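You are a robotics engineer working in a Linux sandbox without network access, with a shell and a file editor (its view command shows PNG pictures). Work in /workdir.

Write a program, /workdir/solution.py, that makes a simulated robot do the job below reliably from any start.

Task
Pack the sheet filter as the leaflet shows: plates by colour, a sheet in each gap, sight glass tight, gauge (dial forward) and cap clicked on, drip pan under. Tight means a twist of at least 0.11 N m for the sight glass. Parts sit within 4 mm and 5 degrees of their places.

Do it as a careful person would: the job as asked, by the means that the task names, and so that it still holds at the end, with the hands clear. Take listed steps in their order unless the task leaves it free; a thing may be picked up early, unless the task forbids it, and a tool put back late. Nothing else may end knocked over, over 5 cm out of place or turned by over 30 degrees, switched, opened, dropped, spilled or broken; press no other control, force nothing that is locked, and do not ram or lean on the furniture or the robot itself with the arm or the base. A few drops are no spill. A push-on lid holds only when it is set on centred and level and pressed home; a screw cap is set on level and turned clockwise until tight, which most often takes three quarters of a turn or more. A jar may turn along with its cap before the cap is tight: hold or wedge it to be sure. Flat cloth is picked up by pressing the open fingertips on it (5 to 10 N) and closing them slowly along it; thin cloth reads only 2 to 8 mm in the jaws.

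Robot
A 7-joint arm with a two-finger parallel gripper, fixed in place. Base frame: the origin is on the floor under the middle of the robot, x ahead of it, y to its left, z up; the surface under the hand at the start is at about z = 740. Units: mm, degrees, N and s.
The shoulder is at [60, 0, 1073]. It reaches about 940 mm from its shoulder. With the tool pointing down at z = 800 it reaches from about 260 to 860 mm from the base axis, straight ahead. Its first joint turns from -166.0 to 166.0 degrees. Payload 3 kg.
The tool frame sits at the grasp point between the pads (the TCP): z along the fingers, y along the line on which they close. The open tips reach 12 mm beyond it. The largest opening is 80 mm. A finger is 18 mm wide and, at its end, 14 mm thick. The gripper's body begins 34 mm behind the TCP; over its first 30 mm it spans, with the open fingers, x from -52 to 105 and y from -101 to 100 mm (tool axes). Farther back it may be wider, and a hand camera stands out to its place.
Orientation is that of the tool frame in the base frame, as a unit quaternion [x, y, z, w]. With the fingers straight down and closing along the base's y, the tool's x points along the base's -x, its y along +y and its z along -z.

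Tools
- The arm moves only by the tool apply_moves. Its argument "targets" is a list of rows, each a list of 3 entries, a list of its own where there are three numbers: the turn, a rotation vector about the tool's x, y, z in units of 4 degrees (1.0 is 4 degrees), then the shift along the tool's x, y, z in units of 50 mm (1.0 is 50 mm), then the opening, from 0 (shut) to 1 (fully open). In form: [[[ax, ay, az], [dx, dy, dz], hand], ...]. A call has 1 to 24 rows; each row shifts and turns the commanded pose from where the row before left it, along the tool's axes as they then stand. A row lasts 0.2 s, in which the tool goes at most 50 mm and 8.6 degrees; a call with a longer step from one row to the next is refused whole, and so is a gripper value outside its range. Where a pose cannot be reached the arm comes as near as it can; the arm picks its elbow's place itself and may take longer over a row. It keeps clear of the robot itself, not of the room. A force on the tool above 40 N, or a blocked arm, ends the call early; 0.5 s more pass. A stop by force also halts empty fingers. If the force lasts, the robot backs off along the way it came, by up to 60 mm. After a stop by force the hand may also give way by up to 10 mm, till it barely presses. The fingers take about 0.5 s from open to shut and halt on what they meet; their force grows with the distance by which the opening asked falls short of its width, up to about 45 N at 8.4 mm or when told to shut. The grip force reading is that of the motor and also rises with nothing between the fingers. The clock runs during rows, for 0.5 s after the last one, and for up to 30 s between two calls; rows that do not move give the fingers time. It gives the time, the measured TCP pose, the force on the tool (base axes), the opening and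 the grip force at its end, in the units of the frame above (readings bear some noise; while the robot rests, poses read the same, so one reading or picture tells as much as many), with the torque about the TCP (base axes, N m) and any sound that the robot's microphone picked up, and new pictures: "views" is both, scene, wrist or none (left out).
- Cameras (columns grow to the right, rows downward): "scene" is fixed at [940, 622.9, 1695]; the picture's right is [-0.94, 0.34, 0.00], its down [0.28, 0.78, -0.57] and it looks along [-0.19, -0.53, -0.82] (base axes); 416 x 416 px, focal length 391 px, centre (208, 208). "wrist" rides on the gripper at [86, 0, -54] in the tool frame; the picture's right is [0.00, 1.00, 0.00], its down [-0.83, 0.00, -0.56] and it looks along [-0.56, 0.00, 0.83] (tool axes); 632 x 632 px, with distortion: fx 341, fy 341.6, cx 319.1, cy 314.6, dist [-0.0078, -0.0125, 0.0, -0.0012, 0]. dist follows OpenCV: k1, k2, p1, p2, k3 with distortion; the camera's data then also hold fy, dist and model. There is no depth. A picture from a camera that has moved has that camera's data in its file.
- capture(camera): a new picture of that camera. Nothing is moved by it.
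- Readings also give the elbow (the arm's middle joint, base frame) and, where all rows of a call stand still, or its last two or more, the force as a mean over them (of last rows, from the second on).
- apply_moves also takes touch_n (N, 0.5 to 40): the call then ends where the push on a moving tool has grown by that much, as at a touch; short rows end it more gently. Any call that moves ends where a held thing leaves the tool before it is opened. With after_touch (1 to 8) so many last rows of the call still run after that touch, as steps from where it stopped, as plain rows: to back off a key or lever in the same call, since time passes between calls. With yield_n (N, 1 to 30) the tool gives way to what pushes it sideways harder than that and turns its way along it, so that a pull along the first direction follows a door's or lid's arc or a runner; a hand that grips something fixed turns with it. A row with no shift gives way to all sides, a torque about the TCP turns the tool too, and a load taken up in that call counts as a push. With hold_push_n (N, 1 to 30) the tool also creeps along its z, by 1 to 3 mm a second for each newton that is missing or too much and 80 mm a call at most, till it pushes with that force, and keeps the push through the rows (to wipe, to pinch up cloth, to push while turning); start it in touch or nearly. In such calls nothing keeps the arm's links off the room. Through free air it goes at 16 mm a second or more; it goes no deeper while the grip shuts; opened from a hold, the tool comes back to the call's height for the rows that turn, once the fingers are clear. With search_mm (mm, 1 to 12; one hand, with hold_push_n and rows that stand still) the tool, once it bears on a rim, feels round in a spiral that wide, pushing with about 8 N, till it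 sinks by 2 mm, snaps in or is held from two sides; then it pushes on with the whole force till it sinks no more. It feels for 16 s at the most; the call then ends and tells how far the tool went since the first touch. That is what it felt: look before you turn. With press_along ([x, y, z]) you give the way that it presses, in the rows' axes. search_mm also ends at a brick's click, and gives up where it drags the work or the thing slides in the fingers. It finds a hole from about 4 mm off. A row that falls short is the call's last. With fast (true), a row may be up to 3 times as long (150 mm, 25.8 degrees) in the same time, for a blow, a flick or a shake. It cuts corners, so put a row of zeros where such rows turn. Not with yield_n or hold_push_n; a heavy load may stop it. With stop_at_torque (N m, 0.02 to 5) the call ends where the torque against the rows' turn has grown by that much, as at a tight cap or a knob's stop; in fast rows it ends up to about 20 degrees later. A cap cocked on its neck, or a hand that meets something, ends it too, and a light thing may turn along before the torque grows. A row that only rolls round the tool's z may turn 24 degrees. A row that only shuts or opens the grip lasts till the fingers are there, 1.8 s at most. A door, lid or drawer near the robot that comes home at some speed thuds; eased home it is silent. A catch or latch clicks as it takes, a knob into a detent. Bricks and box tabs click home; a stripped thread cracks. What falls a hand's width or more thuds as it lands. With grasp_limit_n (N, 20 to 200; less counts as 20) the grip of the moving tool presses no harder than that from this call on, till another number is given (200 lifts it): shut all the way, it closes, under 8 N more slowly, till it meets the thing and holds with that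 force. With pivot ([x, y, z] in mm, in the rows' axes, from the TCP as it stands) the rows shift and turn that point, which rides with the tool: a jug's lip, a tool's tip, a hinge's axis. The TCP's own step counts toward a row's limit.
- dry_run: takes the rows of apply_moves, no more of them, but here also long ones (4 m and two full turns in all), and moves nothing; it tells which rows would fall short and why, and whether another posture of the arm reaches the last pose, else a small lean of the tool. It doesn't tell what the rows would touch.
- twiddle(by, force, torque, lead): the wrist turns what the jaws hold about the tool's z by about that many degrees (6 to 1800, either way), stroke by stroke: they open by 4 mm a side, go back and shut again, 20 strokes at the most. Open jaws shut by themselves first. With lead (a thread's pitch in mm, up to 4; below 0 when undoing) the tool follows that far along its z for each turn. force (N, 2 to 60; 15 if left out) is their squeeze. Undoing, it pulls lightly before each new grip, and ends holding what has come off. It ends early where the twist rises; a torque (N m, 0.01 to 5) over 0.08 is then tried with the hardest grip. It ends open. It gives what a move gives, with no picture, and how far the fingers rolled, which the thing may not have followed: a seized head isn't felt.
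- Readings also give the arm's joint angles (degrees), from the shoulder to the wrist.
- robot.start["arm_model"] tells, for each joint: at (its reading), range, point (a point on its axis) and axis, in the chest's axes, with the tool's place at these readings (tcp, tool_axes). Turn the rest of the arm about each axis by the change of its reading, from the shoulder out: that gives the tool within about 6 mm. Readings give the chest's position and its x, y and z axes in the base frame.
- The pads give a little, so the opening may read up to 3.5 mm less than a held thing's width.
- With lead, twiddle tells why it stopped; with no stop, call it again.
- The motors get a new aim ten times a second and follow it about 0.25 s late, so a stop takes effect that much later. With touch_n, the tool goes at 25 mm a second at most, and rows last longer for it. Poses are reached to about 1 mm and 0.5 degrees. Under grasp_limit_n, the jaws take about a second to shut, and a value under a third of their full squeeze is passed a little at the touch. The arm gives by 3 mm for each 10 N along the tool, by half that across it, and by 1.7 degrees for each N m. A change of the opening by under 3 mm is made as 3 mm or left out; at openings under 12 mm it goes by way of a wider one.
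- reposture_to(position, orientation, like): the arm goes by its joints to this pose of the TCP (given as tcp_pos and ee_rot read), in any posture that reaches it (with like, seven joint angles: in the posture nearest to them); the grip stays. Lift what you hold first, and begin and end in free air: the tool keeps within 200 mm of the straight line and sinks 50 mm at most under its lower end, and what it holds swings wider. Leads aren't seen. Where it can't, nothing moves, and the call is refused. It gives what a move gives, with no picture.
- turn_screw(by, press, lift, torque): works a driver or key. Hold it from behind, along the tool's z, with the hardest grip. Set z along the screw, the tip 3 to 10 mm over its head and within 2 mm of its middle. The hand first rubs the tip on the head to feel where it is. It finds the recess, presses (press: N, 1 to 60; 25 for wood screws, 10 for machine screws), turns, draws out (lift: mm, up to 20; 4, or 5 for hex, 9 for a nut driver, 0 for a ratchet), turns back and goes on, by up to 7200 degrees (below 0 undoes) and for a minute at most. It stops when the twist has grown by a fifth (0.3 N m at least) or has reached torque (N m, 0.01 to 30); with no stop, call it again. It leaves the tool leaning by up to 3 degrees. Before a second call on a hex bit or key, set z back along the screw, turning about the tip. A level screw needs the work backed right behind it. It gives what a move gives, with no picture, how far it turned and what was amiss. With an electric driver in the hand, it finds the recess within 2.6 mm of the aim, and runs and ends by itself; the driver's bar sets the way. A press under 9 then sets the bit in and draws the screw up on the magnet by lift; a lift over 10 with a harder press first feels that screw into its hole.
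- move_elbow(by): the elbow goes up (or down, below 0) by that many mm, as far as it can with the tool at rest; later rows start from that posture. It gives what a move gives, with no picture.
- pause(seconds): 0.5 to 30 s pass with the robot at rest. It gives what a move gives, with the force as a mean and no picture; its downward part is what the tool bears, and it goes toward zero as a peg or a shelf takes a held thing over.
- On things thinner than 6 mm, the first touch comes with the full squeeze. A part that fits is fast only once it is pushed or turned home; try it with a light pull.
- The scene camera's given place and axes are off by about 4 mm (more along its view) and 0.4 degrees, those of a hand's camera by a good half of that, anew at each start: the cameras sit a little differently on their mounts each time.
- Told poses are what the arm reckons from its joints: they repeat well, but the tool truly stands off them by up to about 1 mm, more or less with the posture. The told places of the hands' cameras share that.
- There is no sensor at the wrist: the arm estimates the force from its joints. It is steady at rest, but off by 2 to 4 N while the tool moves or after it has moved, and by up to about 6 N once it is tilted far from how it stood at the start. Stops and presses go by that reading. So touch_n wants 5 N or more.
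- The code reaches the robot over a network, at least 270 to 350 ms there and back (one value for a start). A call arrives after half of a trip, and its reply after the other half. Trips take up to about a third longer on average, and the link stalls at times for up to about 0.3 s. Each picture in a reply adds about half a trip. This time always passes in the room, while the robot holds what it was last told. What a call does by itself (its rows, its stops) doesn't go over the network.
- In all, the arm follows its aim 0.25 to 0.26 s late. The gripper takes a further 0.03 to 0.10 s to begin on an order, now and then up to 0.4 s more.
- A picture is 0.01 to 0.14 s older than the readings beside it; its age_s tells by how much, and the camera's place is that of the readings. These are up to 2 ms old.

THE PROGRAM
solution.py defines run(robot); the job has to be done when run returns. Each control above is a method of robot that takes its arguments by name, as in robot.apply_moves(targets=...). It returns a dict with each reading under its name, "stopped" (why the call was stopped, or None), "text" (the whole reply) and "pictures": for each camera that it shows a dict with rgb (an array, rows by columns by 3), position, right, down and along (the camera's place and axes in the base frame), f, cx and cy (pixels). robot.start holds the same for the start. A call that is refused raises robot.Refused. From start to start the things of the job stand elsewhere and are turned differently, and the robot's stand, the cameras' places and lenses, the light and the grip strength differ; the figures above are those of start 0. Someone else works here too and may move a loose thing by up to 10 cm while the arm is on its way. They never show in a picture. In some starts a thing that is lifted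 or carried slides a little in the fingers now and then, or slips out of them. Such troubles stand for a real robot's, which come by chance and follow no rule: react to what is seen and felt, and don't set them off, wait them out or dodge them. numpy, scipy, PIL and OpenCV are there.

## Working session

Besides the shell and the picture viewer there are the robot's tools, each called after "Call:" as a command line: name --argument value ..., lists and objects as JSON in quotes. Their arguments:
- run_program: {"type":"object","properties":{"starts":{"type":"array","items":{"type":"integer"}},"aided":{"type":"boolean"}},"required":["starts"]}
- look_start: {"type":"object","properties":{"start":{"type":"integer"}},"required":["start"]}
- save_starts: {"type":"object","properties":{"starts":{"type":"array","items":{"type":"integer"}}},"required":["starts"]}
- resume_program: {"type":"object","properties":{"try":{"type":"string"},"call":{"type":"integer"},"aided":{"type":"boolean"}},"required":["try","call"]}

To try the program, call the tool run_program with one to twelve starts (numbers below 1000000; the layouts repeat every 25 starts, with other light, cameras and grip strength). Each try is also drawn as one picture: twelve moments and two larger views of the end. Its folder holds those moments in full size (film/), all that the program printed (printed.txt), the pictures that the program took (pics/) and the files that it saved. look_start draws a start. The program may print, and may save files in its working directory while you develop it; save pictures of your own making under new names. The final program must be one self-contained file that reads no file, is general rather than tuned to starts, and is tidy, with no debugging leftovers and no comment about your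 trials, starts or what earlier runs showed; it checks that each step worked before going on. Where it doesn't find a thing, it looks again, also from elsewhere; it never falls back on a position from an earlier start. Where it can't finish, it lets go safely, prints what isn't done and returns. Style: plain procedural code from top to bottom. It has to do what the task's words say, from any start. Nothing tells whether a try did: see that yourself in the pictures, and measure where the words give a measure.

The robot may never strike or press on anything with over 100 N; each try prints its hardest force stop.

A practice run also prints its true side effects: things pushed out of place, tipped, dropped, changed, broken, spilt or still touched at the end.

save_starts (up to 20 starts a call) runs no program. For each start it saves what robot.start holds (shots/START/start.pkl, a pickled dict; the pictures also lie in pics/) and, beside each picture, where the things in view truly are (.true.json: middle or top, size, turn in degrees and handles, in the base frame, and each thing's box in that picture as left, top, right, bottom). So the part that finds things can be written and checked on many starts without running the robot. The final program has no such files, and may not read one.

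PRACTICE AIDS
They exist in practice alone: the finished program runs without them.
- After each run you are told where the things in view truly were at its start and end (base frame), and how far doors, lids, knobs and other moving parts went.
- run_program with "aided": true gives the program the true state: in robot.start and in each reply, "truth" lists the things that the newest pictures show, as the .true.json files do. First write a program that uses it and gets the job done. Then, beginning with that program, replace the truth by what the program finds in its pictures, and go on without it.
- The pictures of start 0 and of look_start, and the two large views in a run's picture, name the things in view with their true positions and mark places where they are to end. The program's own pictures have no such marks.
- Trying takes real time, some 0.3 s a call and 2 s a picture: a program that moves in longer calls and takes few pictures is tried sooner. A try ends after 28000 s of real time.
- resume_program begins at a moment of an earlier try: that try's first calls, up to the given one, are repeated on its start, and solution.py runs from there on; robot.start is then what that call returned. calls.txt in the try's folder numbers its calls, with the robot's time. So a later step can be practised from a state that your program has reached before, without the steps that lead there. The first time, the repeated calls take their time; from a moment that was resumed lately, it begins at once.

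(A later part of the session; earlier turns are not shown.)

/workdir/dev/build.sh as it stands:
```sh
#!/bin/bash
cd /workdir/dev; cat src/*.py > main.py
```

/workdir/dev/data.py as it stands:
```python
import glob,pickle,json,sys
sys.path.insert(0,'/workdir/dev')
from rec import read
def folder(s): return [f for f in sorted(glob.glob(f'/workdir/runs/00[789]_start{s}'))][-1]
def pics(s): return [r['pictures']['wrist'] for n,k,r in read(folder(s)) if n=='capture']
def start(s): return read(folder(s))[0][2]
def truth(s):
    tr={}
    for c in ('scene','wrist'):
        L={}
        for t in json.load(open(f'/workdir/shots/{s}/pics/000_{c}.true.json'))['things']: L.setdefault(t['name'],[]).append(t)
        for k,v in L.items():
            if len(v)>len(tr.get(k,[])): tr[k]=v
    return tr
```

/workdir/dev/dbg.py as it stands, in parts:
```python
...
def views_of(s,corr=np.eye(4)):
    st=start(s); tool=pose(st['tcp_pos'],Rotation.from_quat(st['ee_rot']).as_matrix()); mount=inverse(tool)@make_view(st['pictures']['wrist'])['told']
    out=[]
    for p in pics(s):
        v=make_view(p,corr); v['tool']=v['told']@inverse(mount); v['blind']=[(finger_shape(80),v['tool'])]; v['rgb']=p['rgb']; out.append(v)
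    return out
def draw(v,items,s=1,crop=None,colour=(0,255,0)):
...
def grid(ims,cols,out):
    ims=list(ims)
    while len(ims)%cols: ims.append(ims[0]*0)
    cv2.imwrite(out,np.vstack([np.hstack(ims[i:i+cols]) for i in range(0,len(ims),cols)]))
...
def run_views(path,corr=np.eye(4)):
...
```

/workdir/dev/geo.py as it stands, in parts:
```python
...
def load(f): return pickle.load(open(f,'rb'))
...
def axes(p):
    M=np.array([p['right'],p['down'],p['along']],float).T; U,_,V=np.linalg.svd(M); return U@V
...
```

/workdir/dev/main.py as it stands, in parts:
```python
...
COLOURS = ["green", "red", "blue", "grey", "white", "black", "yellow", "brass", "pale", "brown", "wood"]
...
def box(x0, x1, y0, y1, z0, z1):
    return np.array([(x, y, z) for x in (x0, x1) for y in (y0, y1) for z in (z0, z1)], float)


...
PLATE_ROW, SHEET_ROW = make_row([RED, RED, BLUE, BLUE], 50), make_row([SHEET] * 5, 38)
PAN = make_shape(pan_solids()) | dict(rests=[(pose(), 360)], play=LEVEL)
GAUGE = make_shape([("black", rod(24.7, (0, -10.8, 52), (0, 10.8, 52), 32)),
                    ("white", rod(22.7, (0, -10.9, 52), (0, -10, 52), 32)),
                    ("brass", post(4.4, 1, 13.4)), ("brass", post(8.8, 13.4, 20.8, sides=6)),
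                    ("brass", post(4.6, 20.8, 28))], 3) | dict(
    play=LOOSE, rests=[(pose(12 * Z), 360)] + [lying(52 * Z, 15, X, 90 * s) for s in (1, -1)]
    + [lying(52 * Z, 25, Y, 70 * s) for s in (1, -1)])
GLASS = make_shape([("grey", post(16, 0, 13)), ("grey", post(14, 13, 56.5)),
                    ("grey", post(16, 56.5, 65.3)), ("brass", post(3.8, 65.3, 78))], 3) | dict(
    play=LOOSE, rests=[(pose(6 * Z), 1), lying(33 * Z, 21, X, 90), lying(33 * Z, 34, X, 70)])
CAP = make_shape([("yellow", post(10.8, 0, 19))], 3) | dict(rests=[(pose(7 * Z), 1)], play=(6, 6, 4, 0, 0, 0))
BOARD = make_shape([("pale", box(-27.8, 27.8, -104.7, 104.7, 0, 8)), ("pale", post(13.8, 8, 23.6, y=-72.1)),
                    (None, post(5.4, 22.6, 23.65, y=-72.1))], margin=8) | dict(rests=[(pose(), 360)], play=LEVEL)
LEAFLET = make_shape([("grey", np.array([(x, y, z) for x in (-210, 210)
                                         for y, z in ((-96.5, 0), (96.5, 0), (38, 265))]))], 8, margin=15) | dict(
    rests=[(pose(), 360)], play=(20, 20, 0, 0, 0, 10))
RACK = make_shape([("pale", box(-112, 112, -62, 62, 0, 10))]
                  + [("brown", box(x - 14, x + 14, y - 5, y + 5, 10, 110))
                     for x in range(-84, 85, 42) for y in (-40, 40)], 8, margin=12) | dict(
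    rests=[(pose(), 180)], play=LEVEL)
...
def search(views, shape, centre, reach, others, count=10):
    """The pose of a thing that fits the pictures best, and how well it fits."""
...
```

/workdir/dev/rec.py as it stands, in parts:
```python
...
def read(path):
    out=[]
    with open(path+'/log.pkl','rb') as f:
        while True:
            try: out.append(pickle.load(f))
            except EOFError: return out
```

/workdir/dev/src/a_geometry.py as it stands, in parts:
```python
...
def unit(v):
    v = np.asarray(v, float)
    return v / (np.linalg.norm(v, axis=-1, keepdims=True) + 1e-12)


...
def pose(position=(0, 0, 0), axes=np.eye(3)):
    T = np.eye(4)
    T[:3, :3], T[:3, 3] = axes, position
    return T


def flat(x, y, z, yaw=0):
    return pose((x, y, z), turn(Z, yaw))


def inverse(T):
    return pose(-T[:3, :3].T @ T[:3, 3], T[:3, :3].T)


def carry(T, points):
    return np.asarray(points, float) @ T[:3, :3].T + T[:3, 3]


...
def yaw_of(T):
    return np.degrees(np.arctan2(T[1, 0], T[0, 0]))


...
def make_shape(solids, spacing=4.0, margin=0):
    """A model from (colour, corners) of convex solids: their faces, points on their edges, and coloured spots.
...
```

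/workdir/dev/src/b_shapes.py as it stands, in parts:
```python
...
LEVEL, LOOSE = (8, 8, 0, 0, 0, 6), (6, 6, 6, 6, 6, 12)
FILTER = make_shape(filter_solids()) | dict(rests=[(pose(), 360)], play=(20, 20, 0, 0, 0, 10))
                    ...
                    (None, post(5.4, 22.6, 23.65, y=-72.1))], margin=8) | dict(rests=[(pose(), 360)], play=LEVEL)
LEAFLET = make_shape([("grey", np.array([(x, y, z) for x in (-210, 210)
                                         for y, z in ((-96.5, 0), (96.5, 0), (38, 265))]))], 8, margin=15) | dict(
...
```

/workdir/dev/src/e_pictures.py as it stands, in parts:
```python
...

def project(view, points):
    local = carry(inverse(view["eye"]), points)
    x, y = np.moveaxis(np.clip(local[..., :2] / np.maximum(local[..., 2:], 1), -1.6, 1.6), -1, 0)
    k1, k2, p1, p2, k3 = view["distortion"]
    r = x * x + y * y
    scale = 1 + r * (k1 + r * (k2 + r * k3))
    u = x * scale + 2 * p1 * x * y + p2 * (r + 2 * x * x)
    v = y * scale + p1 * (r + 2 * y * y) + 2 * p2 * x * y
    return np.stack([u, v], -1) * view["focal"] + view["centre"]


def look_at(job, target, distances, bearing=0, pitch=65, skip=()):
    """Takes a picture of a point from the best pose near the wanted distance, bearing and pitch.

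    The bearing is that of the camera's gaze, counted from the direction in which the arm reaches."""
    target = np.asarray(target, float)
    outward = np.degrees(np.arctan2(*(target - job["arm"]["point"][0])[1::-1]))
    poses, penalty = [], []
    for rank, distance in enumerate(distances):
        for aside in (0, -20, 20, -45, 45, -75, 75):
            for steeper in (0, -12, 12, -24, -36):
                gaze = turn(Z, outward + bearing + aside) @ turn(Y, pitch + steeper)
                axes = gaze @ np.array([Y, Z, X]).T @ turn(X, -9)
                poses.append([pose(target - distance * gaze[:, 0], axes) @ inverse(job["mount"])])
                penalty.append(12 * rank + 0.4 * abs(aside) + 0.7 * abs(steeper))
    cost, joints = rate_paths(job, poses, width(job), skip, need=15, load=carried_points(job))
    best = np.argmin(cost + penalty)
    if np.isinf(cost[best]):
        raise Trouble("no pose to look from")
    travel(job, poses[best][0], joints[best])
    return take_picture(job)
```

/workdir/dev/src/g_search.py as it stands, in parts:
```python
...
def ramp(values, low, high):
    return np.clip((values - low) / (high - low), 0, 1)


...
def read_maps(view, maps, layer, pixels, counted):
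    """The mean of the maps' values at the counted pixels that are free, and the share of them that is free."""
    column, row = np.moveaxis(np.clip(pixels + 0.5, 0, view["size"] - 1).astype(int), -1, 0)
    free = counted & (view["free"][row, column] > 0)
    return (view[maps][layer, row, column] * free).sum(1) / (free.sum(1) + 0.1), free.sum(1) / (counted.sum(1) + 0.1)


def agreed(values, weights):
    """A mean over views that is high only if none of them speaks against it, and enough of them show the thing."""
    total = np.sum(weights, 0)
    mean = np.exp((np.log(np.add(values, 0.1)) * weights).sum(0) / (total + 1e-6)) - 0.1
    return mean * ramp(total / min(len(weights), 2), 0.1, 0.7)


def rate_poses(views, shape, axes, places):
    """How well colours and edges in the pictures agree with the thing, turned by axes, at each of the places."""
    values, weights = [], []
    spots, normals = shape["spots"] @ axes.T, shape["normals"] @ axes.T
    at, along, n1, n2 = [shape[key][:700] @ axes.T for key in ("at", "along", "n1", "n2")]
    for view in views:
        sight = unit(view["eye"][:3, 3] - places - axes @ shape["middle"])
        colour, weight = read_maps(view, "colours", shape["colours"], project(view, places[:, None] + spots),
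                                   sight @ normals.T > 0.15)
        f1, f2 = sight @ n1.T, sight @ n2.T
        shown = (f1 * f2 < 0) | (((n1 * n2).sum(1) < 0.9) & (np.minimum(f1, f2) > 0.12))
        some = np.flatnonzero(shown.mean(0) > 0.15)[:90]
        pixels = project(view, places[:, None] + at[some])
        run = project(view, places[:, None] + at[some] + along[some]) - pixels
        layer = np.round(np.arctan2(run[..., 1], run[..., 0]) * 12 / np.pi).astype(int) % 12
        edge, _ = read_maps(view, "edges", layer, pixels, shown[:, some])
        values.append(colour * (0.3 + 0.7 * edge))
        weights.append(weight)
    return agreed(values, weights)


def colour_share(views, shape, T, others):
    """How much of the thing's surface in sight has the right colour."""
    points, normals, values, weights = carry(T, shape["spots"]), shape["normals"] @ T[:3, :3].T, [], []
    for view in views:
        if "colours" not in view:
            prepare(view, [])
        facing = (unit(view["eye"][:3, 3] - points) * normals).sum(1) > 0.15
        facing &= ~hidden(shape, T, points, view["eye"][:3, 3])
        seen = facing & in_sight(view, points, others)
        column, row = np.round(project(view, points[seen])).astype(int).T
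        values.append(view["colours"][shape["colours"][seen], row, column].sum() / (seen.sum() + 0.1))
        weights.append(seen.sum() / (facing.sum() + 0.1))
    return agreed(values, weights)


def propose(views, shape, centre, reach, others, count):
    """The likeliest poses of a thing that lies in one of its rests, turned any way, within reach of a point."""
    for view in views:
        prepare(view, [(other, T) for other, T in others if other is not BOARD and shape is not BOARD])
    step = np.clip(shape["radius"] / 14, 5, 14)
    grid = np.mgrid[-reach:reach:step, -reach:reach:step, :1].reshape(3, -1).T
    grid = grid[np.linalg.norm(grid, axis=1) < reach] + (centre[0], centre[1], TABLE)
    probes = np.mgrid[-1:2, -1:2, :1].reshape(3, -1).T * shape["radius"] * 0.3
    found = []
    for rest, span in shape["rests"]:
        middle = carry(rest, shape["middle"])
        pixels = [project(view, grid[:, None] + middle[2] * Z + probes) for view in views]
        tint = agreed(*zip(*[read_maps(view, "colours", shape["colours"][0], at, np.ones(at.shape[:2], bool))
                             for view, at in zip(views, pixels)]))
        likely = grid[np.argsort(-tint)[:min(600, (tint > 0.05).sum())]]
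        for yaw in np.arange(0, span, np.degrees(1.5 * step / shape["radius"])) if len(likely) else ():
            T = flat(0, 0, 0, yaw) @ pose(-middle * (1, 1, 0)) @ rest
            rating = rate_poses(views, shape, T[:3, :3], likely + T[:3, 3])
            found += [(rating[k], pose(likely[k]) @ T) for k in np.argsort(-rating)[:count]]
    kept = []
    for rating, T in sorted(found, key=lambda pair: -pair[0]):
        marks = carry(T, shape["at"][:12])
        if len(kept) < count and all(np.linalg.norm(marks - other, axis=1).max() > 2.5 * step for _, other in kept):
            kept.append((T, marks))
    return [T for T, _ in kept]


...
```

View /workdir/view/a.png

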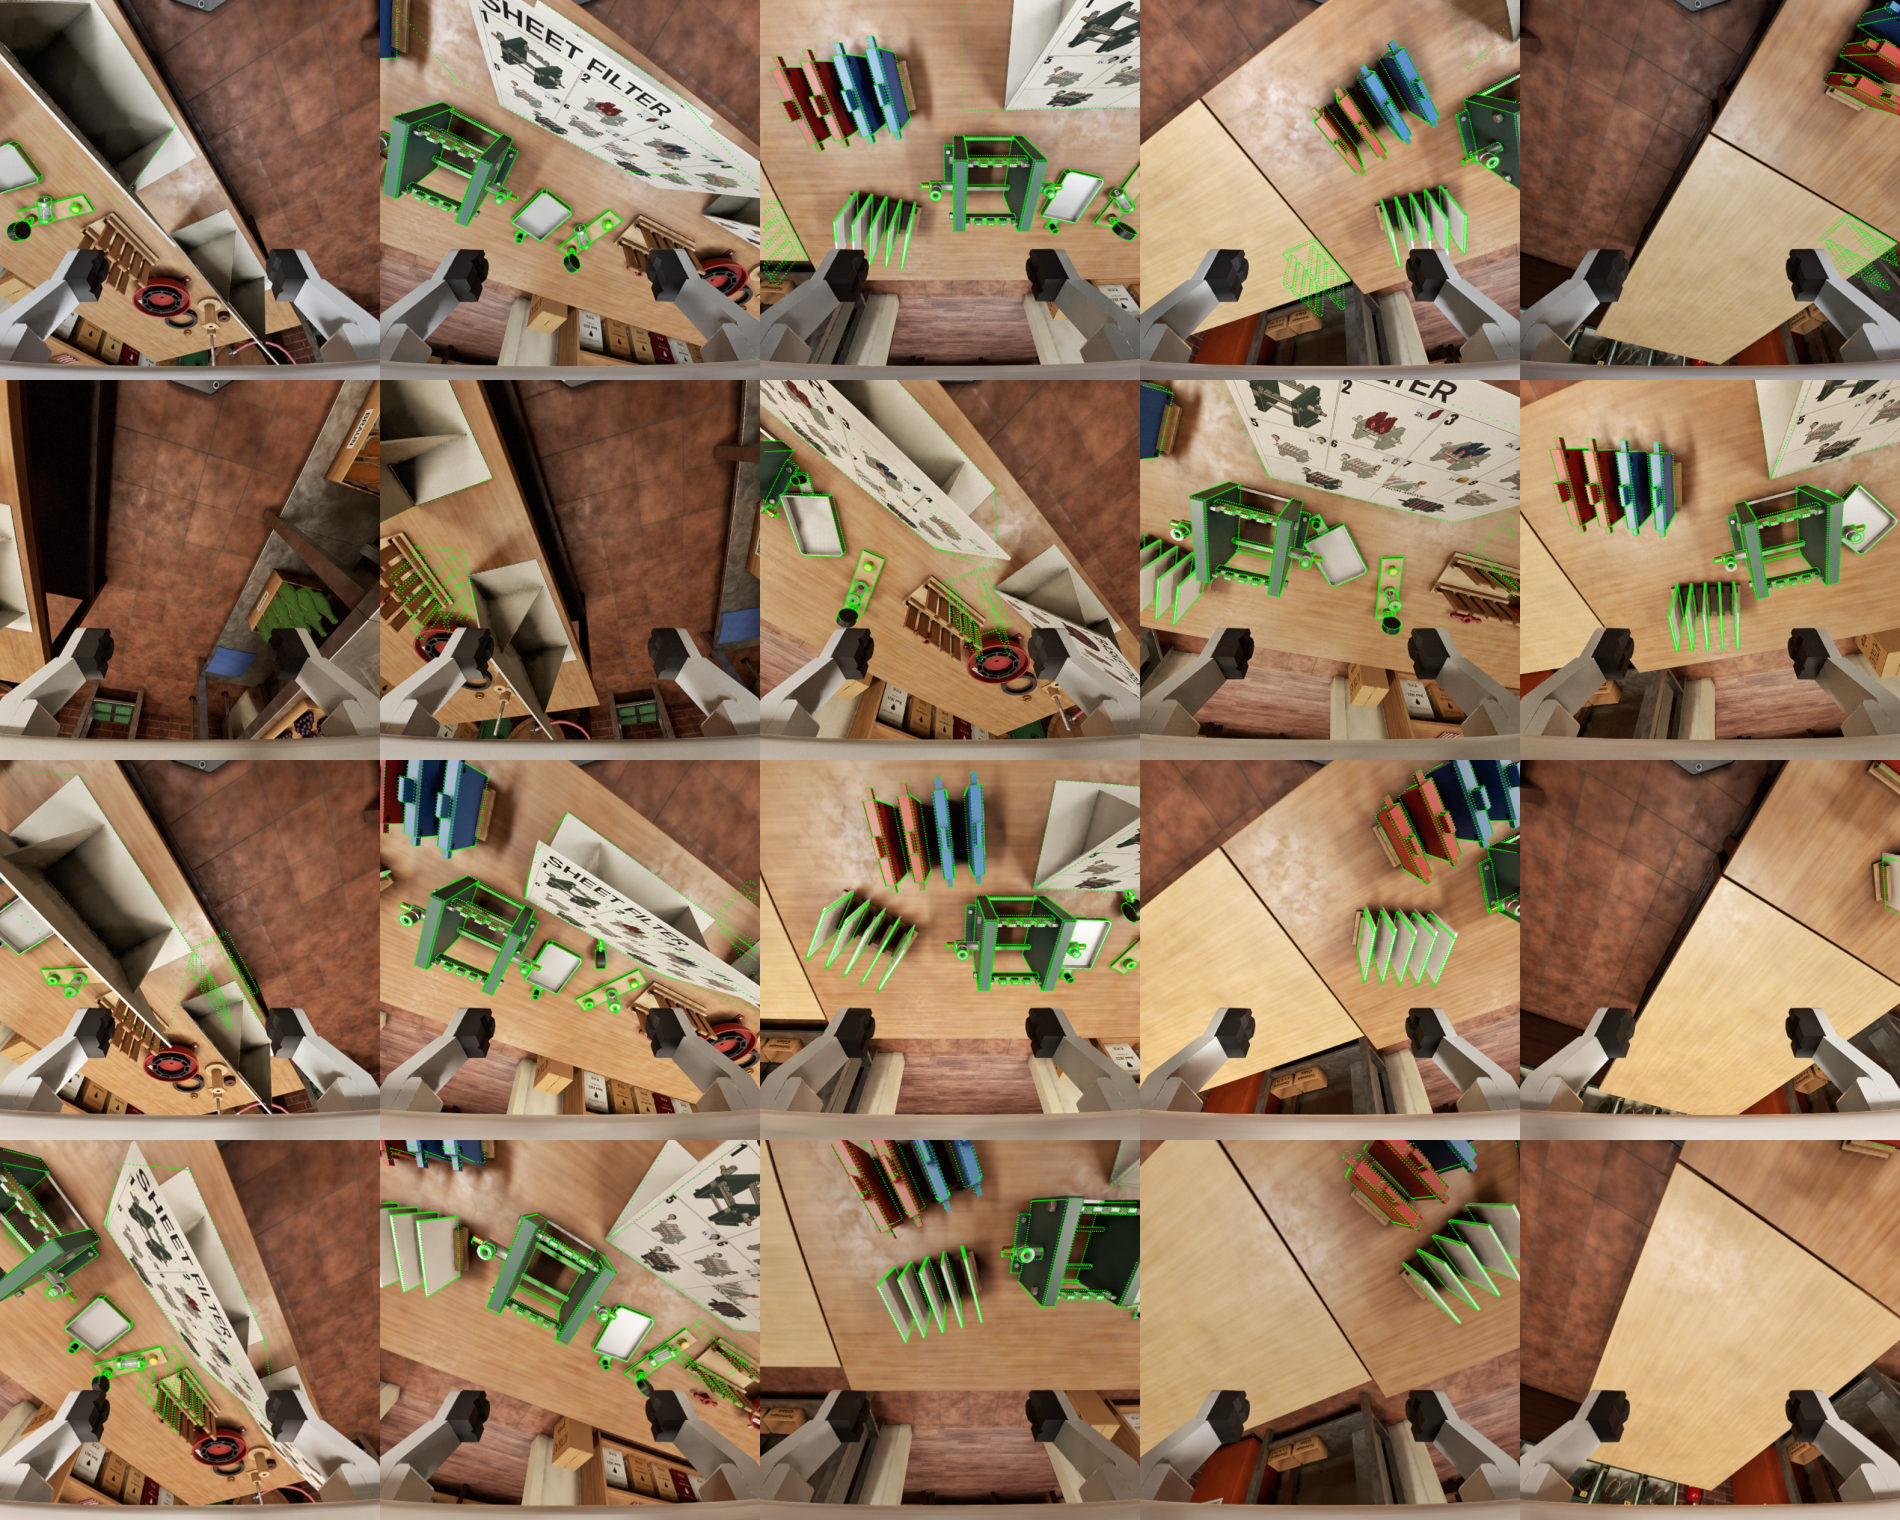

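```bash
cd /workdir; cat > /tmp/a.py <<'E'
import sys; sys.path.insert(0,'/workdir/dev')
from dbg import *
F=pickle.load(open('dev/frames2.pkl','rb'))
for s in range(25):
    tr=truth(s); I=inverse(F[s][0])
    if len(tr.get('oak stave',[]))>1: print(s,[tuple(carry(I,t['centre'])[:2].round().astype(int).tolist()) for t in tr['oak stave']])
print(truth(19)['leaflet'])
ims=[]
for s,k in ((9,5),(0,5),(4,5)):
    T,c=F[s]; v=views_of(s,c)[k]; R=T@flat(580,-4,0)
    ims.append(draw(v,[(RACK,R)],2.2,(carry(R,(0,0,40)),600)))
V=run_views('runs/016_start19',F[19][1]); L=flat(499,394,740,89)
for k in (0,1,2): ims.append(cv2.resize(draw(V[k],[(LEAFLET,L)],1.6),(600,600),interpolation=cv2.INTER_AREA))
grid(ims,3,'view/a.png')
E
python3 /tmp/a.py
```

```text
17 [(496, 36), (538, 36)]
[{'name': 'leaflet', 'centre': [499.0, 394.0, 873.0], 'size': [420.0, 193.0, 265.0], 'yaw': 89.0, 'tilt': 0, 'foot_top_z': [740.0, 1005.0], 'box': [121, 71, 254, 231]}]
```

View /workdir/view/a.png

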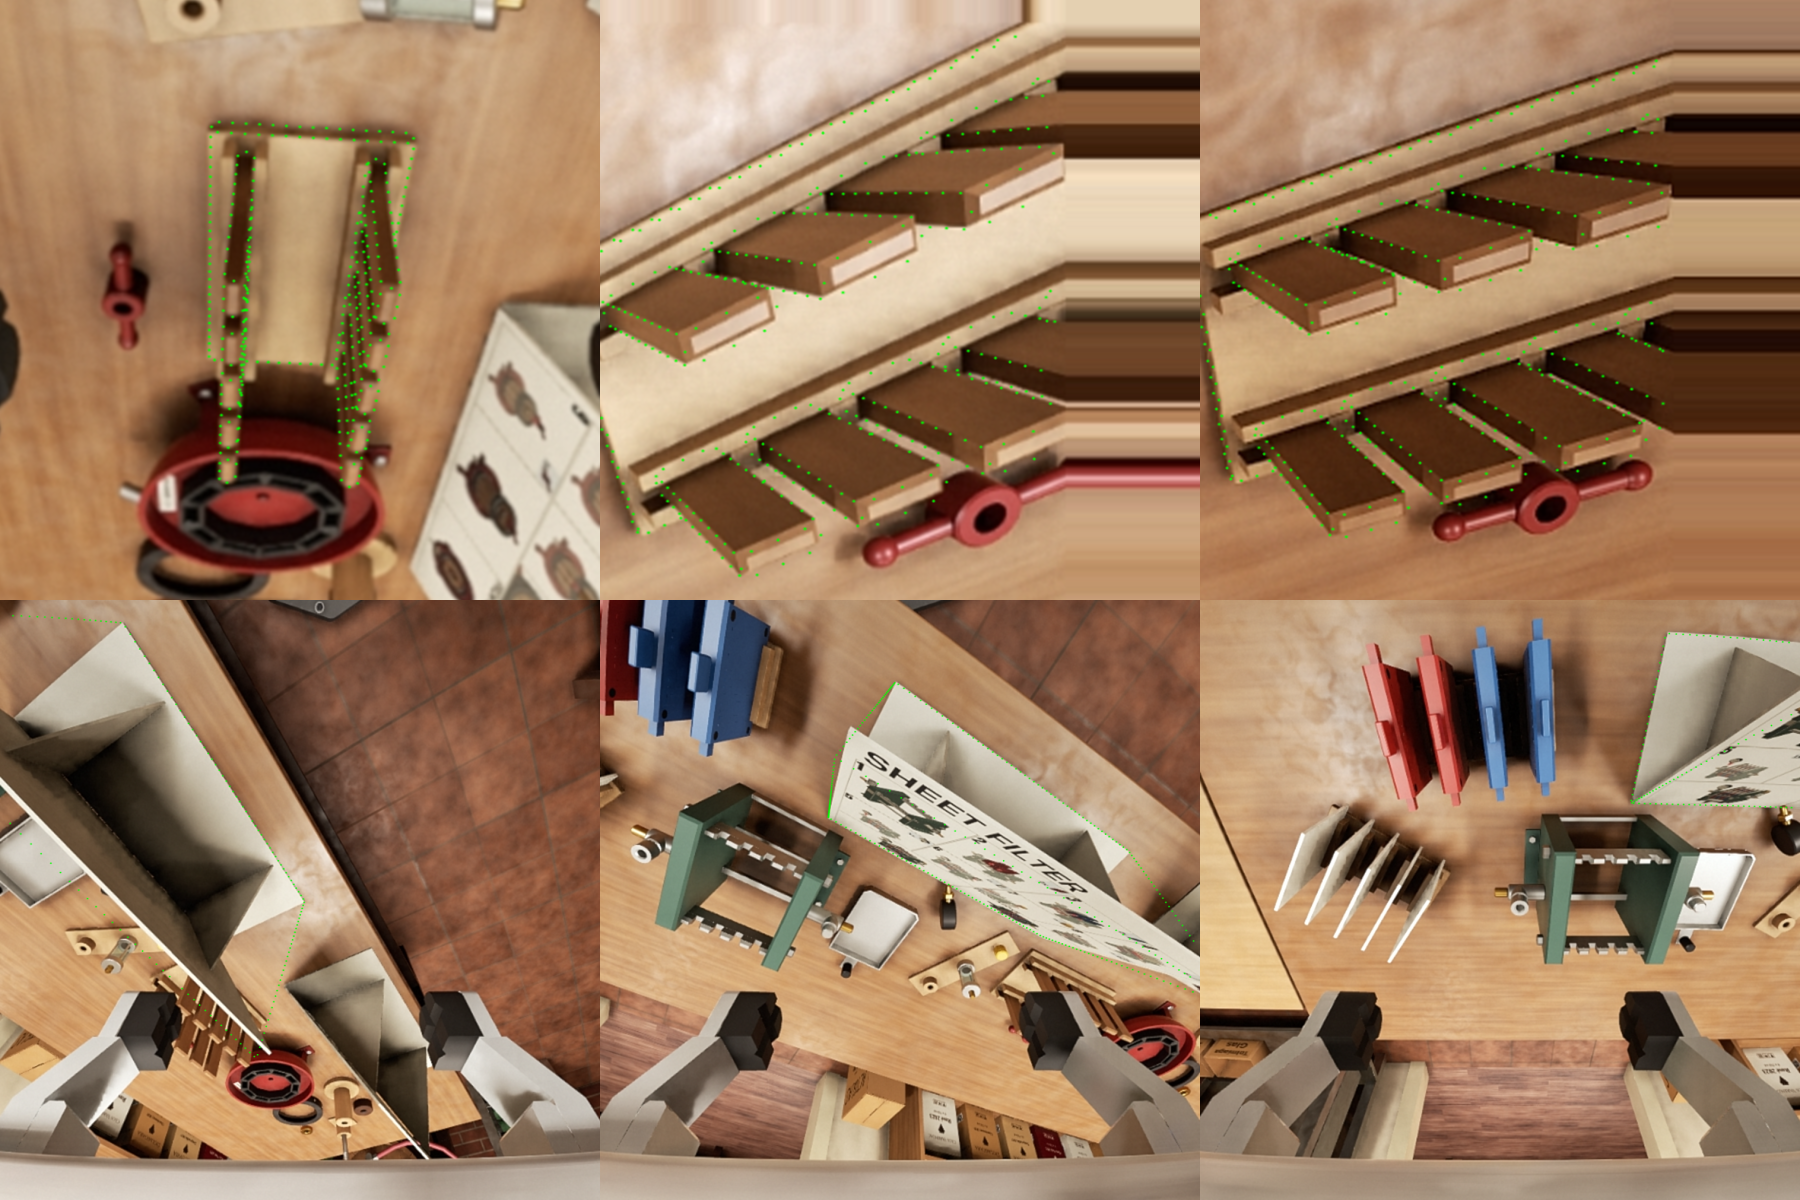

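```bash
cd /workdir; python3 - <<'E'
p='dev/src/b_shapes.py'; s=open(p).read()
i=s.index('LEAFLET =')
s=s[:i]+'''LEAFLET = make_shape([("grey", np.vstack([box(-210, 210, -96.5, -93, 0, 1), box(-210, 210, 55, 58, 263, 265)])),
                      (None, box(-210, 210, -94, 96.5, 0, 3))], 8, margin=15) | dict(
    rests=[(pose(), 360)], play=(20, 20, 0, 0, 0, 10))
RACK = make_shape([("brown", box(x - 14, x + 14, y - 5, y + 5, 20, 110)) for x in range(-84, 85, 42) for y in (-40, 40)]
                  + [(None, box(-112, 112, -62, 62, 0, 10)), ("pale", box(-105, 105, -20, 20, 9, 10.1))], 8) | dict(
    rests=[(pose(), 180)], play=LEVEL)
'''
open(p,'w').write(s)
E
dev/build.sh
cat > /tmp/t.py <<'E'
import sys,time; sys.path.insert(0,'/workdir/dev')
from dbg import *
from multiprocessing import Pool
F=pickle.load(open('dev/frames2.pkl','rb'))
def one(s):
    cv2.setNumThreads(1)
    T,c=F[s]; V=views_of(s,c); tr=truth(s); th={'filter':(FILTER,T)}; out=[]
    for k,sh in (('leaflet',LEAFLET),('leaflet2',LEAFLET),('rack',RACK)):
        t=time.time()
        q,P=search(V,sh,carry(T,(300,0,0)),600,list(th.values()))
        if P is None: continue
        if q>0.2: th[k]=(sh,P)
        L=inverse(T)@P
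        out.append(f"{k} {q:.2f} {L[:2,3].round()} {yaw_of(L):.0f} {time.time()-t:.0f}s"+(f" e{np.linalg.norm(P[:2,3]-tr['leaflet'][0]['centre'][:2]):.0f}" if k=='leaflet' and k in tr else ''))
    return s,out
if __name__=='__main__':
    with Pool(2) as p:
        for s,out in p.imap(one,range(25)): print(s,' | '.join(out),flush=True)
E
OMP_NUM_THREADS=1 python3 /tmp/t.py
```

```text
0 leaflet 0.55 [237. 239.] 2 14s e2 | leaflet2 0.25 [595. -44.] -4 13s | rack 0.10 [ 477. -433.] 9 6s
1 leaflet 0.43 [276. 221.] 4 13s e110 | leaflet2 0.30 [-51. 196.] 5 12s | rack 0.31 [577.  -6.] -3 6s
2 leaflet 0.69 [236. 242.] 0 10s | leaflet2 0.42 [727. 245.] -0 10s | rack 0.45 [580.  -4.] -180 5s
3 leaflet 0.49 [249. 229.] 1 11s | leaflet2 0.30 [515. 141.] 1 11s | rack 0.31 [576.  -7.] -3 5s
4 leaflet 0.62 [197. 236.] -1 10s | leaflet2 0.28 [446. 162.] -92 10s | rack 0.06 [-12.  31.] -10 6s
5 leaflet 0.61 [137. 219.] 5 11s | leaflet2 0.23 [455. 167.] -90 10s | rack 0.07 [ 449. -463.] 9 6s
6 leaflet 0.54 [189. 215.] -6 10s | leaflet2 0.25 [539.  28.] 10 10s | rack 0.07 [-91. -28.] 38 6s
7 leaflet 0.62 [154. 224.] 6 11s | leaflet2 0.22 [562. 161.] -88 10s | rack 0.08 [ 467. -453.] 2 6s
8 leaflet 0.56 [267. 238.] -1 11s e1 | leaflet2 0.20 [430. 183.] -19 10s | rack 0.35 [577.  -8.] -3 5s
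9 leaflet 0.74 [160. 242.] -1 11s | leaflet2 0.29 [691.  40.] 172 10s | rack 0.08 [-167.  366.] -177 5s
10 leaflet 0.60 [192. 221.] 6 10s e1 | leaflet2 0.25 [527. 166.] -76 10s | rack 0.15 [-210.  221.] -66 5s
11 leaflet 0.62 [167. 205.] 1 10s e0 | leaflet2 0.52 [ 423. -536.] 180 10s | rack 0.49 [580.  -4.] 0 5s
12 leaflet 0.55 [211. 214.] 2 10s e0 | leaflet2 0.25 [533. 149.] -10 11s | rack 0.58 [580.  -3.] 0 5s
13 leaflet 0.58 [145. 244.] 1 11s e0 | leaflet2 0.24 [561. 177.] 90 10s | rack 0.51 [579.  -3.] 0 5s
14 leaflet 0.31 [293. 207.] 8 11s | leaflet2 0.32 [564. 145.] -90 10s | rack 0.08 [ 461. -443.] -1 5s
15 leaflet 0.58 [196. 233.] 2 11s e2 | leaflet2 0.21 [530.  30.] 6 11s | rack 0.20 [761.   2.] 9 6s
16 leaflet 0.51 [263. 212.] 0 10s e1 | leaflet2 0.31 [451. 109.] -84 10s | rack 0.09 [-281.  131.] 27 6s
17 leaflet 0.61 [211. 239.] 1 11s e1 | leaflet2 0.20 [591. -42.] -13 10s | rack 0.31 [577.  -7.] -3 5s
18 leaflet 0.43 [125. 225.] -180 10s e1 | leaflet2 0.26 [534.  37.] 14 10s | rack 0.10 [591. -69.] 15 6s
19 leaflet 0.52 [261. 189.] -1 10s e2 | leaflet2 0.30 [488. 169.] -11 10s | rack 0.39 [580.  -6.] -2 4s
20 leaflet 0.72 [168. 245.] -0 10s | leaflet2 0.43 [830. 164.] -179 9s | rack 0.43 [581.  -3.] 180 5s
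21 leaflet 0.62 [249. 245.] 0 10s | leaflet2 0.19 [586.  13.] 1 10s | rack 0.30 [577.  -6.] -2 4s
22 leaflet 0.45 [227. 229.] -1 10s | leaflet2 0.31 [580. 142.] 1 9s | rack 0.52 [580.  -4.] 0 4s
23 leaflet 0.66 [252. 231.] 1 10s | leaflet2 0.30 [571. 144.] -90 9s | rack 0.10 [-213.  305.] -171 5s
24 leaflet 0.55 [275. 197.] -1 10s | leaflet2 0.28 [581. 169.] -96 10s | rack 0.10 [ 540. -450.] 2 6s
```

```bash
cd /workdir; python3 - <<'E'
p='dev/src/g_search.py'; s=open(p).read()
i=s.index('def rate_poses'); j=s.index('def colour_share')
s=s[:i]+'''def rate_poses(views, shape, axes, places, rough=False):
    """How well colours and edges in the pictures agree with the thing, turned by axes, at each of the places."""
    values, weights = [], []
    picked = np.linspace(0, len(shape["spots"]) - 1, 28 if rough else 150).astype(int)
    spots, normals = shape["spots"][picked] @ axes.T, shape["normals"][picked] @ axes.T
    at, along, n1, n2 = [shape[key][:700] @ axes.T for key in ("at", "along", "n1", "n2")]
    for view in views:
        sight = unit(view["eye"][:3, 3] - places - axes @ shape["middle"])
        value, weight = read_maps(view, "colours", shape["colours"][picked], project(view, places[:, None] + spots),
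                                  sight @ normals.T > 0.15)
        if not rough:
            f1, f2 = sight @ n1.T, sight @ n2.T
            shown = (f1 * f2 < 0) | (((n1 * n2).sum(1) < 0.9) & (np.minimum(f1, f2) > 0.12))
            some = np.flatnonzero(shown.mean(0) > 0.15)[:90]
            pixels = project(view, places[:, None] + at[some])
            run = project(view, places[:, None] + at[some] + along[some]) - pixels
            layer = np.round(np.arctan2(run[..., 1], run[..., 0]) * 12 / np.pi).astype(int) % 12
            value *= 0.3 + 0.7 * read_maps(view, "edges", layer, pixels, shown[:, some])[0]
        values.append(value)
        weights.append(weight)
    return agreed(values, weights)


'''+s[j:]
s=s.replace('''        likely = grid[np.argsort(-tint)[:min(600, (tint > 0.05).sum())]]
''','''        likely = grid[np.argsort(-tint)[:min(2500, (tint > 0.05).sum())]]
''')
s=s.replace('''            rating = rate_poses(views, shape, T[:3, :3], likely + T[:3, 3])
            found += [(rating[k], pose(likely[k]) @ T) for k in np.argsort(-rating)[:count]]
''','''            places = likely[np.argsort(-rate_poses(views, shape, T[:3, :3], likely + T[:3, 3], rough=True))[:120]]
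            rating = rate_poses(views, shape, T[:3, :3], places + T[:3, 3])
            found += [(rating[k], pose(places[k]) @ T) for k in np.argsort(-rating)[:count]]
''')
open(p,'w').write(s)
p='dev/src/e_pictures.py'; s=open(p).read()
i=s.index('def project'); j=s.index('def look_at')
s=s[:i]+'''def project(view, points):
    points, eye = np.asarray(points), view["eye"]
    x, y, depth = eye[:3, :3].T @ (points.reshape(-1, 3) - eye[:3, 3]).T
    x, y = np.clip(np.array([x, y]) / np.maximum(depth, 1), -1.6, 1.6)
    k1, k2, p1, p2, k3 = view["distortion"]
    r = x * x + y * y
    scale = 1 + r * (k1 + r * (k2 + r * k3)) + 2 * (p1 * y + p2 * x)
    pixels = np.array([x * scale + p2 * r, y * scale + p1 * r]).T * view["focal"] + view["centre"]
    return pixels.reshape(points.shape[:-1] + (2,))


'''+s[j:]
open(p,'w').write(s)
E
dev/build.sh; sed -i "s/('leaflet2',LEAFLET),//; s/carry(T,(300,0,0)),600/carry(T,(400,0,0) if k=='rack' else (0,0,0)),300 if k=='rack' else 550/" /tmp/t.py; OMP_NUM_THREADS=1 python3 /tmp/t.py
```

```text
0 leaflet 0.19 [552. -39.] 3 4s e421 | rack 0.46 [580.  -3.] -0 1s
1 leaflet 0.51 [  61. -536.] -180 4s e756 | rack 0.58 [580.  -3.] -0 1s
2 leaflet 0.69 [236. 242.] 0 4s | rack 0.45 [580.  -4.] -180 1s
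3 leaflet 0.26 [543. -38.] -0 4s | rack 0.16 [675.  89.] 13 1s
4 leaflet 0.22 [549. -49.] -8 4s | rack 0.14 [687.  82.] 8 1s
5 leaflet 0.21 [563. -23.] 2 4s | rack 0.09 [695.  57.] -20 2s
6 leaflet 0.52 [  66. -535.] -180 4s | rack 0.54 [580.  -4.] 0 1s
7 leaflet 0.22 [549. -38.] 2 4s | rack 0.03 [102.  14.] -2 2s
8 leaflet 0.21 [552. -53.] -5 4s e408 | rack 0.13 [680.  30.] 15 1s
9 leaflet 0.74 [160. 242.] -1 4s | rack 0.42 [580.  -4.] -180 1s
10 leaflet 0.23 [550. -51.] 0 4s e450 | rack 0.17 [701.  31.] 14 2s
11 leaflet 0.61 [167. 205.] 1 4s e1 | rack 0.47 [581.  -4.] 0 1s
12 leaflet 0.21 [514.  30.] 14 4s e354 | rack 0.40 [663.  -3.] 0 1s
13 leaflet 0.58 [145. 244.] 1 4s e0 | rack 0.51 [580.  -3.] 0 1s
14 leaflet 0.57 [291. 213.] 6 4s | rack 0.51 [580.  -4.] 0 1s
15 leaflet 0.24 [532. -38.] -0 4s e433 | rack 0.25 [703.  -2.] 1 1s
16 leaflet 0.51 [-143. -535.] -180 4s e849 | rack 0.45 [580.  -3.] 0 1s
17 leaflet 0.20 [533. -49.] -13 4s e432 | rack 0.51 [580.  -4.] -0 1s
18 leaflet 0.24 [533.  40.] 13 4s e447 | rack 0.22 [584. -18.] -8 1s
19 leaflet 0.17 [542. -51.] -9 4s e371 | rack 0.51 [578.  -3.] 0 1s
20 leaflet 0.72 [168. 245.] -0 4s | rack 0.40 [578.  -4.] -180 1s
21 leaflet 0.30 [535. -51.] -0 4s | rack 0.12 [696.  41.] -29 1s
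22 leaflet 0.19 [548. -35.] -3 4s | rack 0.42 [580.  -2.] 1 1s
23 leaflet 0.66 [252. 231.] 1 4s | rack 0.40 [595.  -4.] -180 1s
24 leaflet 0.49 [164. 313.] -91 4s | rack 0.45 [580.  -3.] 0 1s
```

```bash
cd /workdir; python3 - <<'E'
p='dev/src/g_search.py'; s=open(p).read()
s=s.replace('''        value, weight = read_maps(view, "colours", shape["colours"][picked], project(view, places[:, None] + spots),
                                  sight @ normals.T > 0.15)
''','''        pixels, facing = project(view, places[:, None] + spots), sight @ normals.T > 0.15
        value, weight = read_maps(view, "colours", colours, pixels, facing & ~beside)
        if beside.any():
            bare, share = read_maps(view, "colours", colours, pixels, facing & beside)
            value *= 1 - (1 - bare) * ramp(share, 0, 0.3)
''')
s=s.replace('''    at, along, n1, n2 = [shape[key][:700]''','''    colours = shape["colours"][picked]
    beside = colours == COLOURS.index("wood")
    at, along, n1, n2 = [shape[key][:700]''')
s=s.replace('''        weights.append(seen.sum() / (facing.sum() + 0.1))''','''        weights.append((seen & own).sum() / ((facing & own).sum() + 0.1))''')
s=s.replace('''shape["normals"] @ T[:3, :3].T, [], []
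''','''shape["normals"] @ T[:3, :3].T, [], []
    own = shape["colours"] != COLOURS.index("wood")
''')
s=s.replace("28 if rough","40 if rough")
open(p,'w').write(s)
E
dev/build.sh; OMP_NUM_THREADS=1 python3 /tmp/t.py
```

```text
0 leaflet 0.54 [237. 239.] 2 7s e2 | rack 0.46 [580.  -3.] -0 1s
1 leaflet 0.58 [166. 213.] 4 7s e0 | rack 0.58 [580.  -3.] -0 1s
2 leaflet 0.69 [236. 242.] 0 6s | rack 0.45 [580.  -4.] -180 1s
3 leaflet 0.52 [249. 229.] 1 7s | rack 0.51 [580.  -3.] 0 1s
4 leaflet 0.63 [197. 236.] -1 5s | rack 0.59 [580.  -3.] -0 1s
5 leaflet 0.62 [137. 219.] 5 6s | rack 0.28 [585.  -5.] -1 2s
6 leaflet 0.39 [183. 216.] -6 6s | rack 0.54 [580.  -4.] 0 1s
7 leaflet 0.63 [154. 224.] 6 6s | rack 0.33 [584.  -5.] -1 1s
8 leaflet 0.56 [267. 238.] -1 6s e1 | rack 0.35 [577.  -8.] -3 2s
9 leaflet 0.74 [160. 242.] -1 6s | rack 0.42 [580.  -4.] -180 1s
10 leaflet 0.62 [192. 221.] 6 6s e1 | rack 0.52 [580.  -3.] 0 1s
11 leaflet 0.62 [167. 205.] 1 6s e1 | rack 0.47 [581.  -4.] 0 1s
12 leaflet 0.57 [211. 214.] 2 6s e0 | rack 0.42 [585.  -4.] -0 1s
13 leaflet 0.59 [145. 244.] 1 5s e0 | rack 0.51 [580.  -3.] 0 1s
14 leaflet 0.56 [291. 213.] 6 5s | rack 0.51 [580.  -4.] 0 1s
15 leaflet 0.60 [196. 233.] 2 5s e2 | rack 0.56 [580.  -4.] 0 1s
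16 leaflet 0.51 [263. 212.] 0 5s e1 | rack 0.45 [580.  -3.] 0 1s
17 leaflet 0.62 [211. 239.] 1 5s e1 | rack 0.51 [580.  -4.] -0 1s
18 leaflet 0.50 [125. 224.] -0 4s e1 | rack 0.44 [582.  -5.] -0 1s
19 leaflet 0.53 [261. 189.] -1 5s e2 | rack 0.51 [578.  -3.] 0 1s
20 leaflet 0.71 [168. 245.] -0 5s | rack 0.40 [578.  -4.] -180 1s
21 leaflet 0.51 [243. 245.] 0 5s | rack 0.30 [586.  -7.] -2 1s
22 leaflet 0.46 [227. 229.] -1 5s | rack 0.42 [580.  -2.] 1 1s
23 leaflet 0.66 [252. 231.] 1 6s | rack 0.40 [595.  -4.] -180 1s
24 leaflet 0.55 [275. 197.] -1 5s | rack 0.45 [580.  -3.] 0 1s
```

```bash
cd /workdir; cat > /tmp/t.py <<'E'
import sys,time; sys.path.insert(0,'/workdir/dev')
from dbg import *
from multiprocessing import Pool
F=pickle.load(open('dev/frames2.pkl','rb'))
names=dict(board=['fittings board'],plates=['inlet plate','outlet plate'],sheets=['filter sheet'],pan=['drip pan'],cap=['vent cap'],gauge=['pressure gauge'],glass=['sight glass'])
def one(s):
    cv2.setNumThreads(1)
    T,c=F[s]; V=views_of(s,c); tr=truth(s); th={'filter':(FILTER,T)}; out=[]
    for k,sh in (('leaflet',LEAFLET),('plates',PLATE_ROW),('sheets',SHEET_ROW),('pan',PAN),('rack',RACK),('cap',CAP),('gauge',GAUGE),('glass',GLASS),('board',BOARD)):
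        t=time.time(); at,reach=((0,0,0),550) if k in('leaflet','plates','sheets','pan') else ((400,0,0),300) if k=='rack' else ((300,0,0),220)
        q,P=search(V,sh,carry(T,at),reach,list(th.values()))
        if P is None: out.append(k+' -'); continue
        if q>0.2: th[k]=(sh,P)
        if k not in names: continue
        C=[x['centre'] for n in names[k] for x in tr.get(n,[])]
        out.append(f"{k[:3]} {q:.2f} "+(f"e{np.linalg.norm(carry(P,sh['middle'])-np.mean(C,0)):.0f}" if C else ''))
    return s,out,{k:v[1] for k,v in th.items()}
if __name__=='__main__':
    A={}
    with Pool(2) as p:
        for s,out,th in p.imap(one,range(25)): print(s,'|'.join(out),flush=True); A[s]=th
    pickle.dump(A,open('dev/found.pkl','wb'))
E
time OMP_NUM_THREADS=1 python3 /tmp/t.py
```

```text
0 pla 0.74 e0|she 0.64 e1|pan 0.73 e0|cap 0.51 e1|gau 0.49 e3|gla 0.52 e1|boa 0.61 
1 pla 0.63 e1|she 0.75 e1|pan 0.77 e0|cap 0.59 e1|gau 0.59 e0|gla 0.59 e1|boa 0.78 
2 pla 0.60 e1|she 0.59 e1|pan 0.74 e1|cap 0.38 e1|gau 0.21 e121|gla 0.14 e161|boa 0.45 
3 pla 0.78 e1|she 0.72 e1|pan 0.74 e1|cap 0.63 e1|gau 0.58 e1|gla 0.53 e0|boa 0.47 
4 pla 0.72 e0|she 0.60 e1|pan 0.74 e0|cap 0.63 e2|gau 0.56 e1|gla 0.54 e1|boa 0.56 
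5 pla 0.70 e0|she 0.43 e1|pan 0.71 e2|cap 0.33 e1|gau 0.46 e1|gla 0.48 e1|boa 0.59 
6 pla 0.74 e1|she 0.74 e1|pan 0.76 e1|cap 0.64 e1|gau 0.58 e1|gla 0.55 e1|boa 0.55 
7 pla 0.73 e0|she 0.61 e0|pan 0.69 e1|cap 0.46 e1|gau 0.63 e2|gla 0.42 e1|boa 0.60 
8 pla 0.70 e1|she 0.55 e2|pan 0.72 e1|cap 0.61 e2|gau 0.53 e3|gla 0.52 e2|boa 0.58 
9 pla 0.65 e0|she 0.71 e0|pan 0.70 e0|cap 0.08 e153|gau 0.65 e1|gla 0.48 e3|boa 0.40 e1
10 pla 0.69 e1|she 0.69 e0|pan 0.72 e1|cap 0.63 e2|gau 0.57 e1|gla 0.60 e1|boa 0.58 
11 pla 0.40 e9|she 0.64 e1|pan 0.73 e1|cap 0.37 e1|gau 0.51 e1|gla 0.55 e1|boa 0.63 
12 pla 0.77 e0|she 0.55 e1|pan 0.73 e1|cap 0.50 e1|gau 0.51 e1|gla 0.52 e1|boa 0.60 
13 pla 0.38 e12|she 0.53 e1|pan 0.72 e1|cap 0.62 e1|gau 0.53 e2|gla 0.46 e1|boa 0.59 
14 pla 0.76 e1|she 0.62 e2|pan 0.71 e2|cap 0.53 e1|gau 0.55 e2|gla 0.51 e1|boa 0.72 
15 pla 0.75 e1|she 0.66 e2|pan 0.66 e1|cap 0.68 e2|gau 0.60 e2|gla 0.60 e2|boa 0.54 e1
16 pla 0.65 e1|she 0.54 e1|pan 0.76 e1|cap 0.37 e1|gau 0.43 e2|gla 0.53 e1|boa 0.51 e1
17 pla 0.73 e0|she 0.62 e0|pan 0.69 e1|cap 0.58 e1|gau 0.41 e1|gla 0.52 e1|boa 0.52 
18 pla 0.72 e1|she 0.66 e1|pan 0.70 e1|cap 0.45 e1|gau 0.59 e1|gla 0.50 e0|boa 0.65 
19 pla 0.66 e1|she 0.63 e1|pan 0.71 e1|cap 0.47 e1|gau 0.64 e1|gla 0.53 e1|boa 0.64 
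20 pla 0.73 e1|she 0.59 e1|pan 0.72 e1|cap 0.52 e1|gau 0.24 e53|gla 0.47 e2|boa 0.47 
21 pla 0.74 e0|she 0.71 e1|pan 0.69 e1|cap 0.63 e1|gau 0.57 e2|gla 0.56 e2|boa 0.49 
22 pla 0.72 e1|she 0.62 e1|pan 0.67 e1|cap 0.48 e1|gau 0.43 e1|gla 0.50 e1|boa 0.53 
23 pla 0.71 e1|she 0.66 e1|pan 0.76 e1|cap 0.37 e1|gau 0.64 e1|gla 0.40 e37|boa 0.53 
24 pla 0.69 e1|she 0.62 e1|pan 0.70 e1|cap 0.45 e1|gau 0.58 e1|gla 0.49 e1|boa 0.56 
real	5m6.663s
user	9m58.785s
sys	0m2.343s
```

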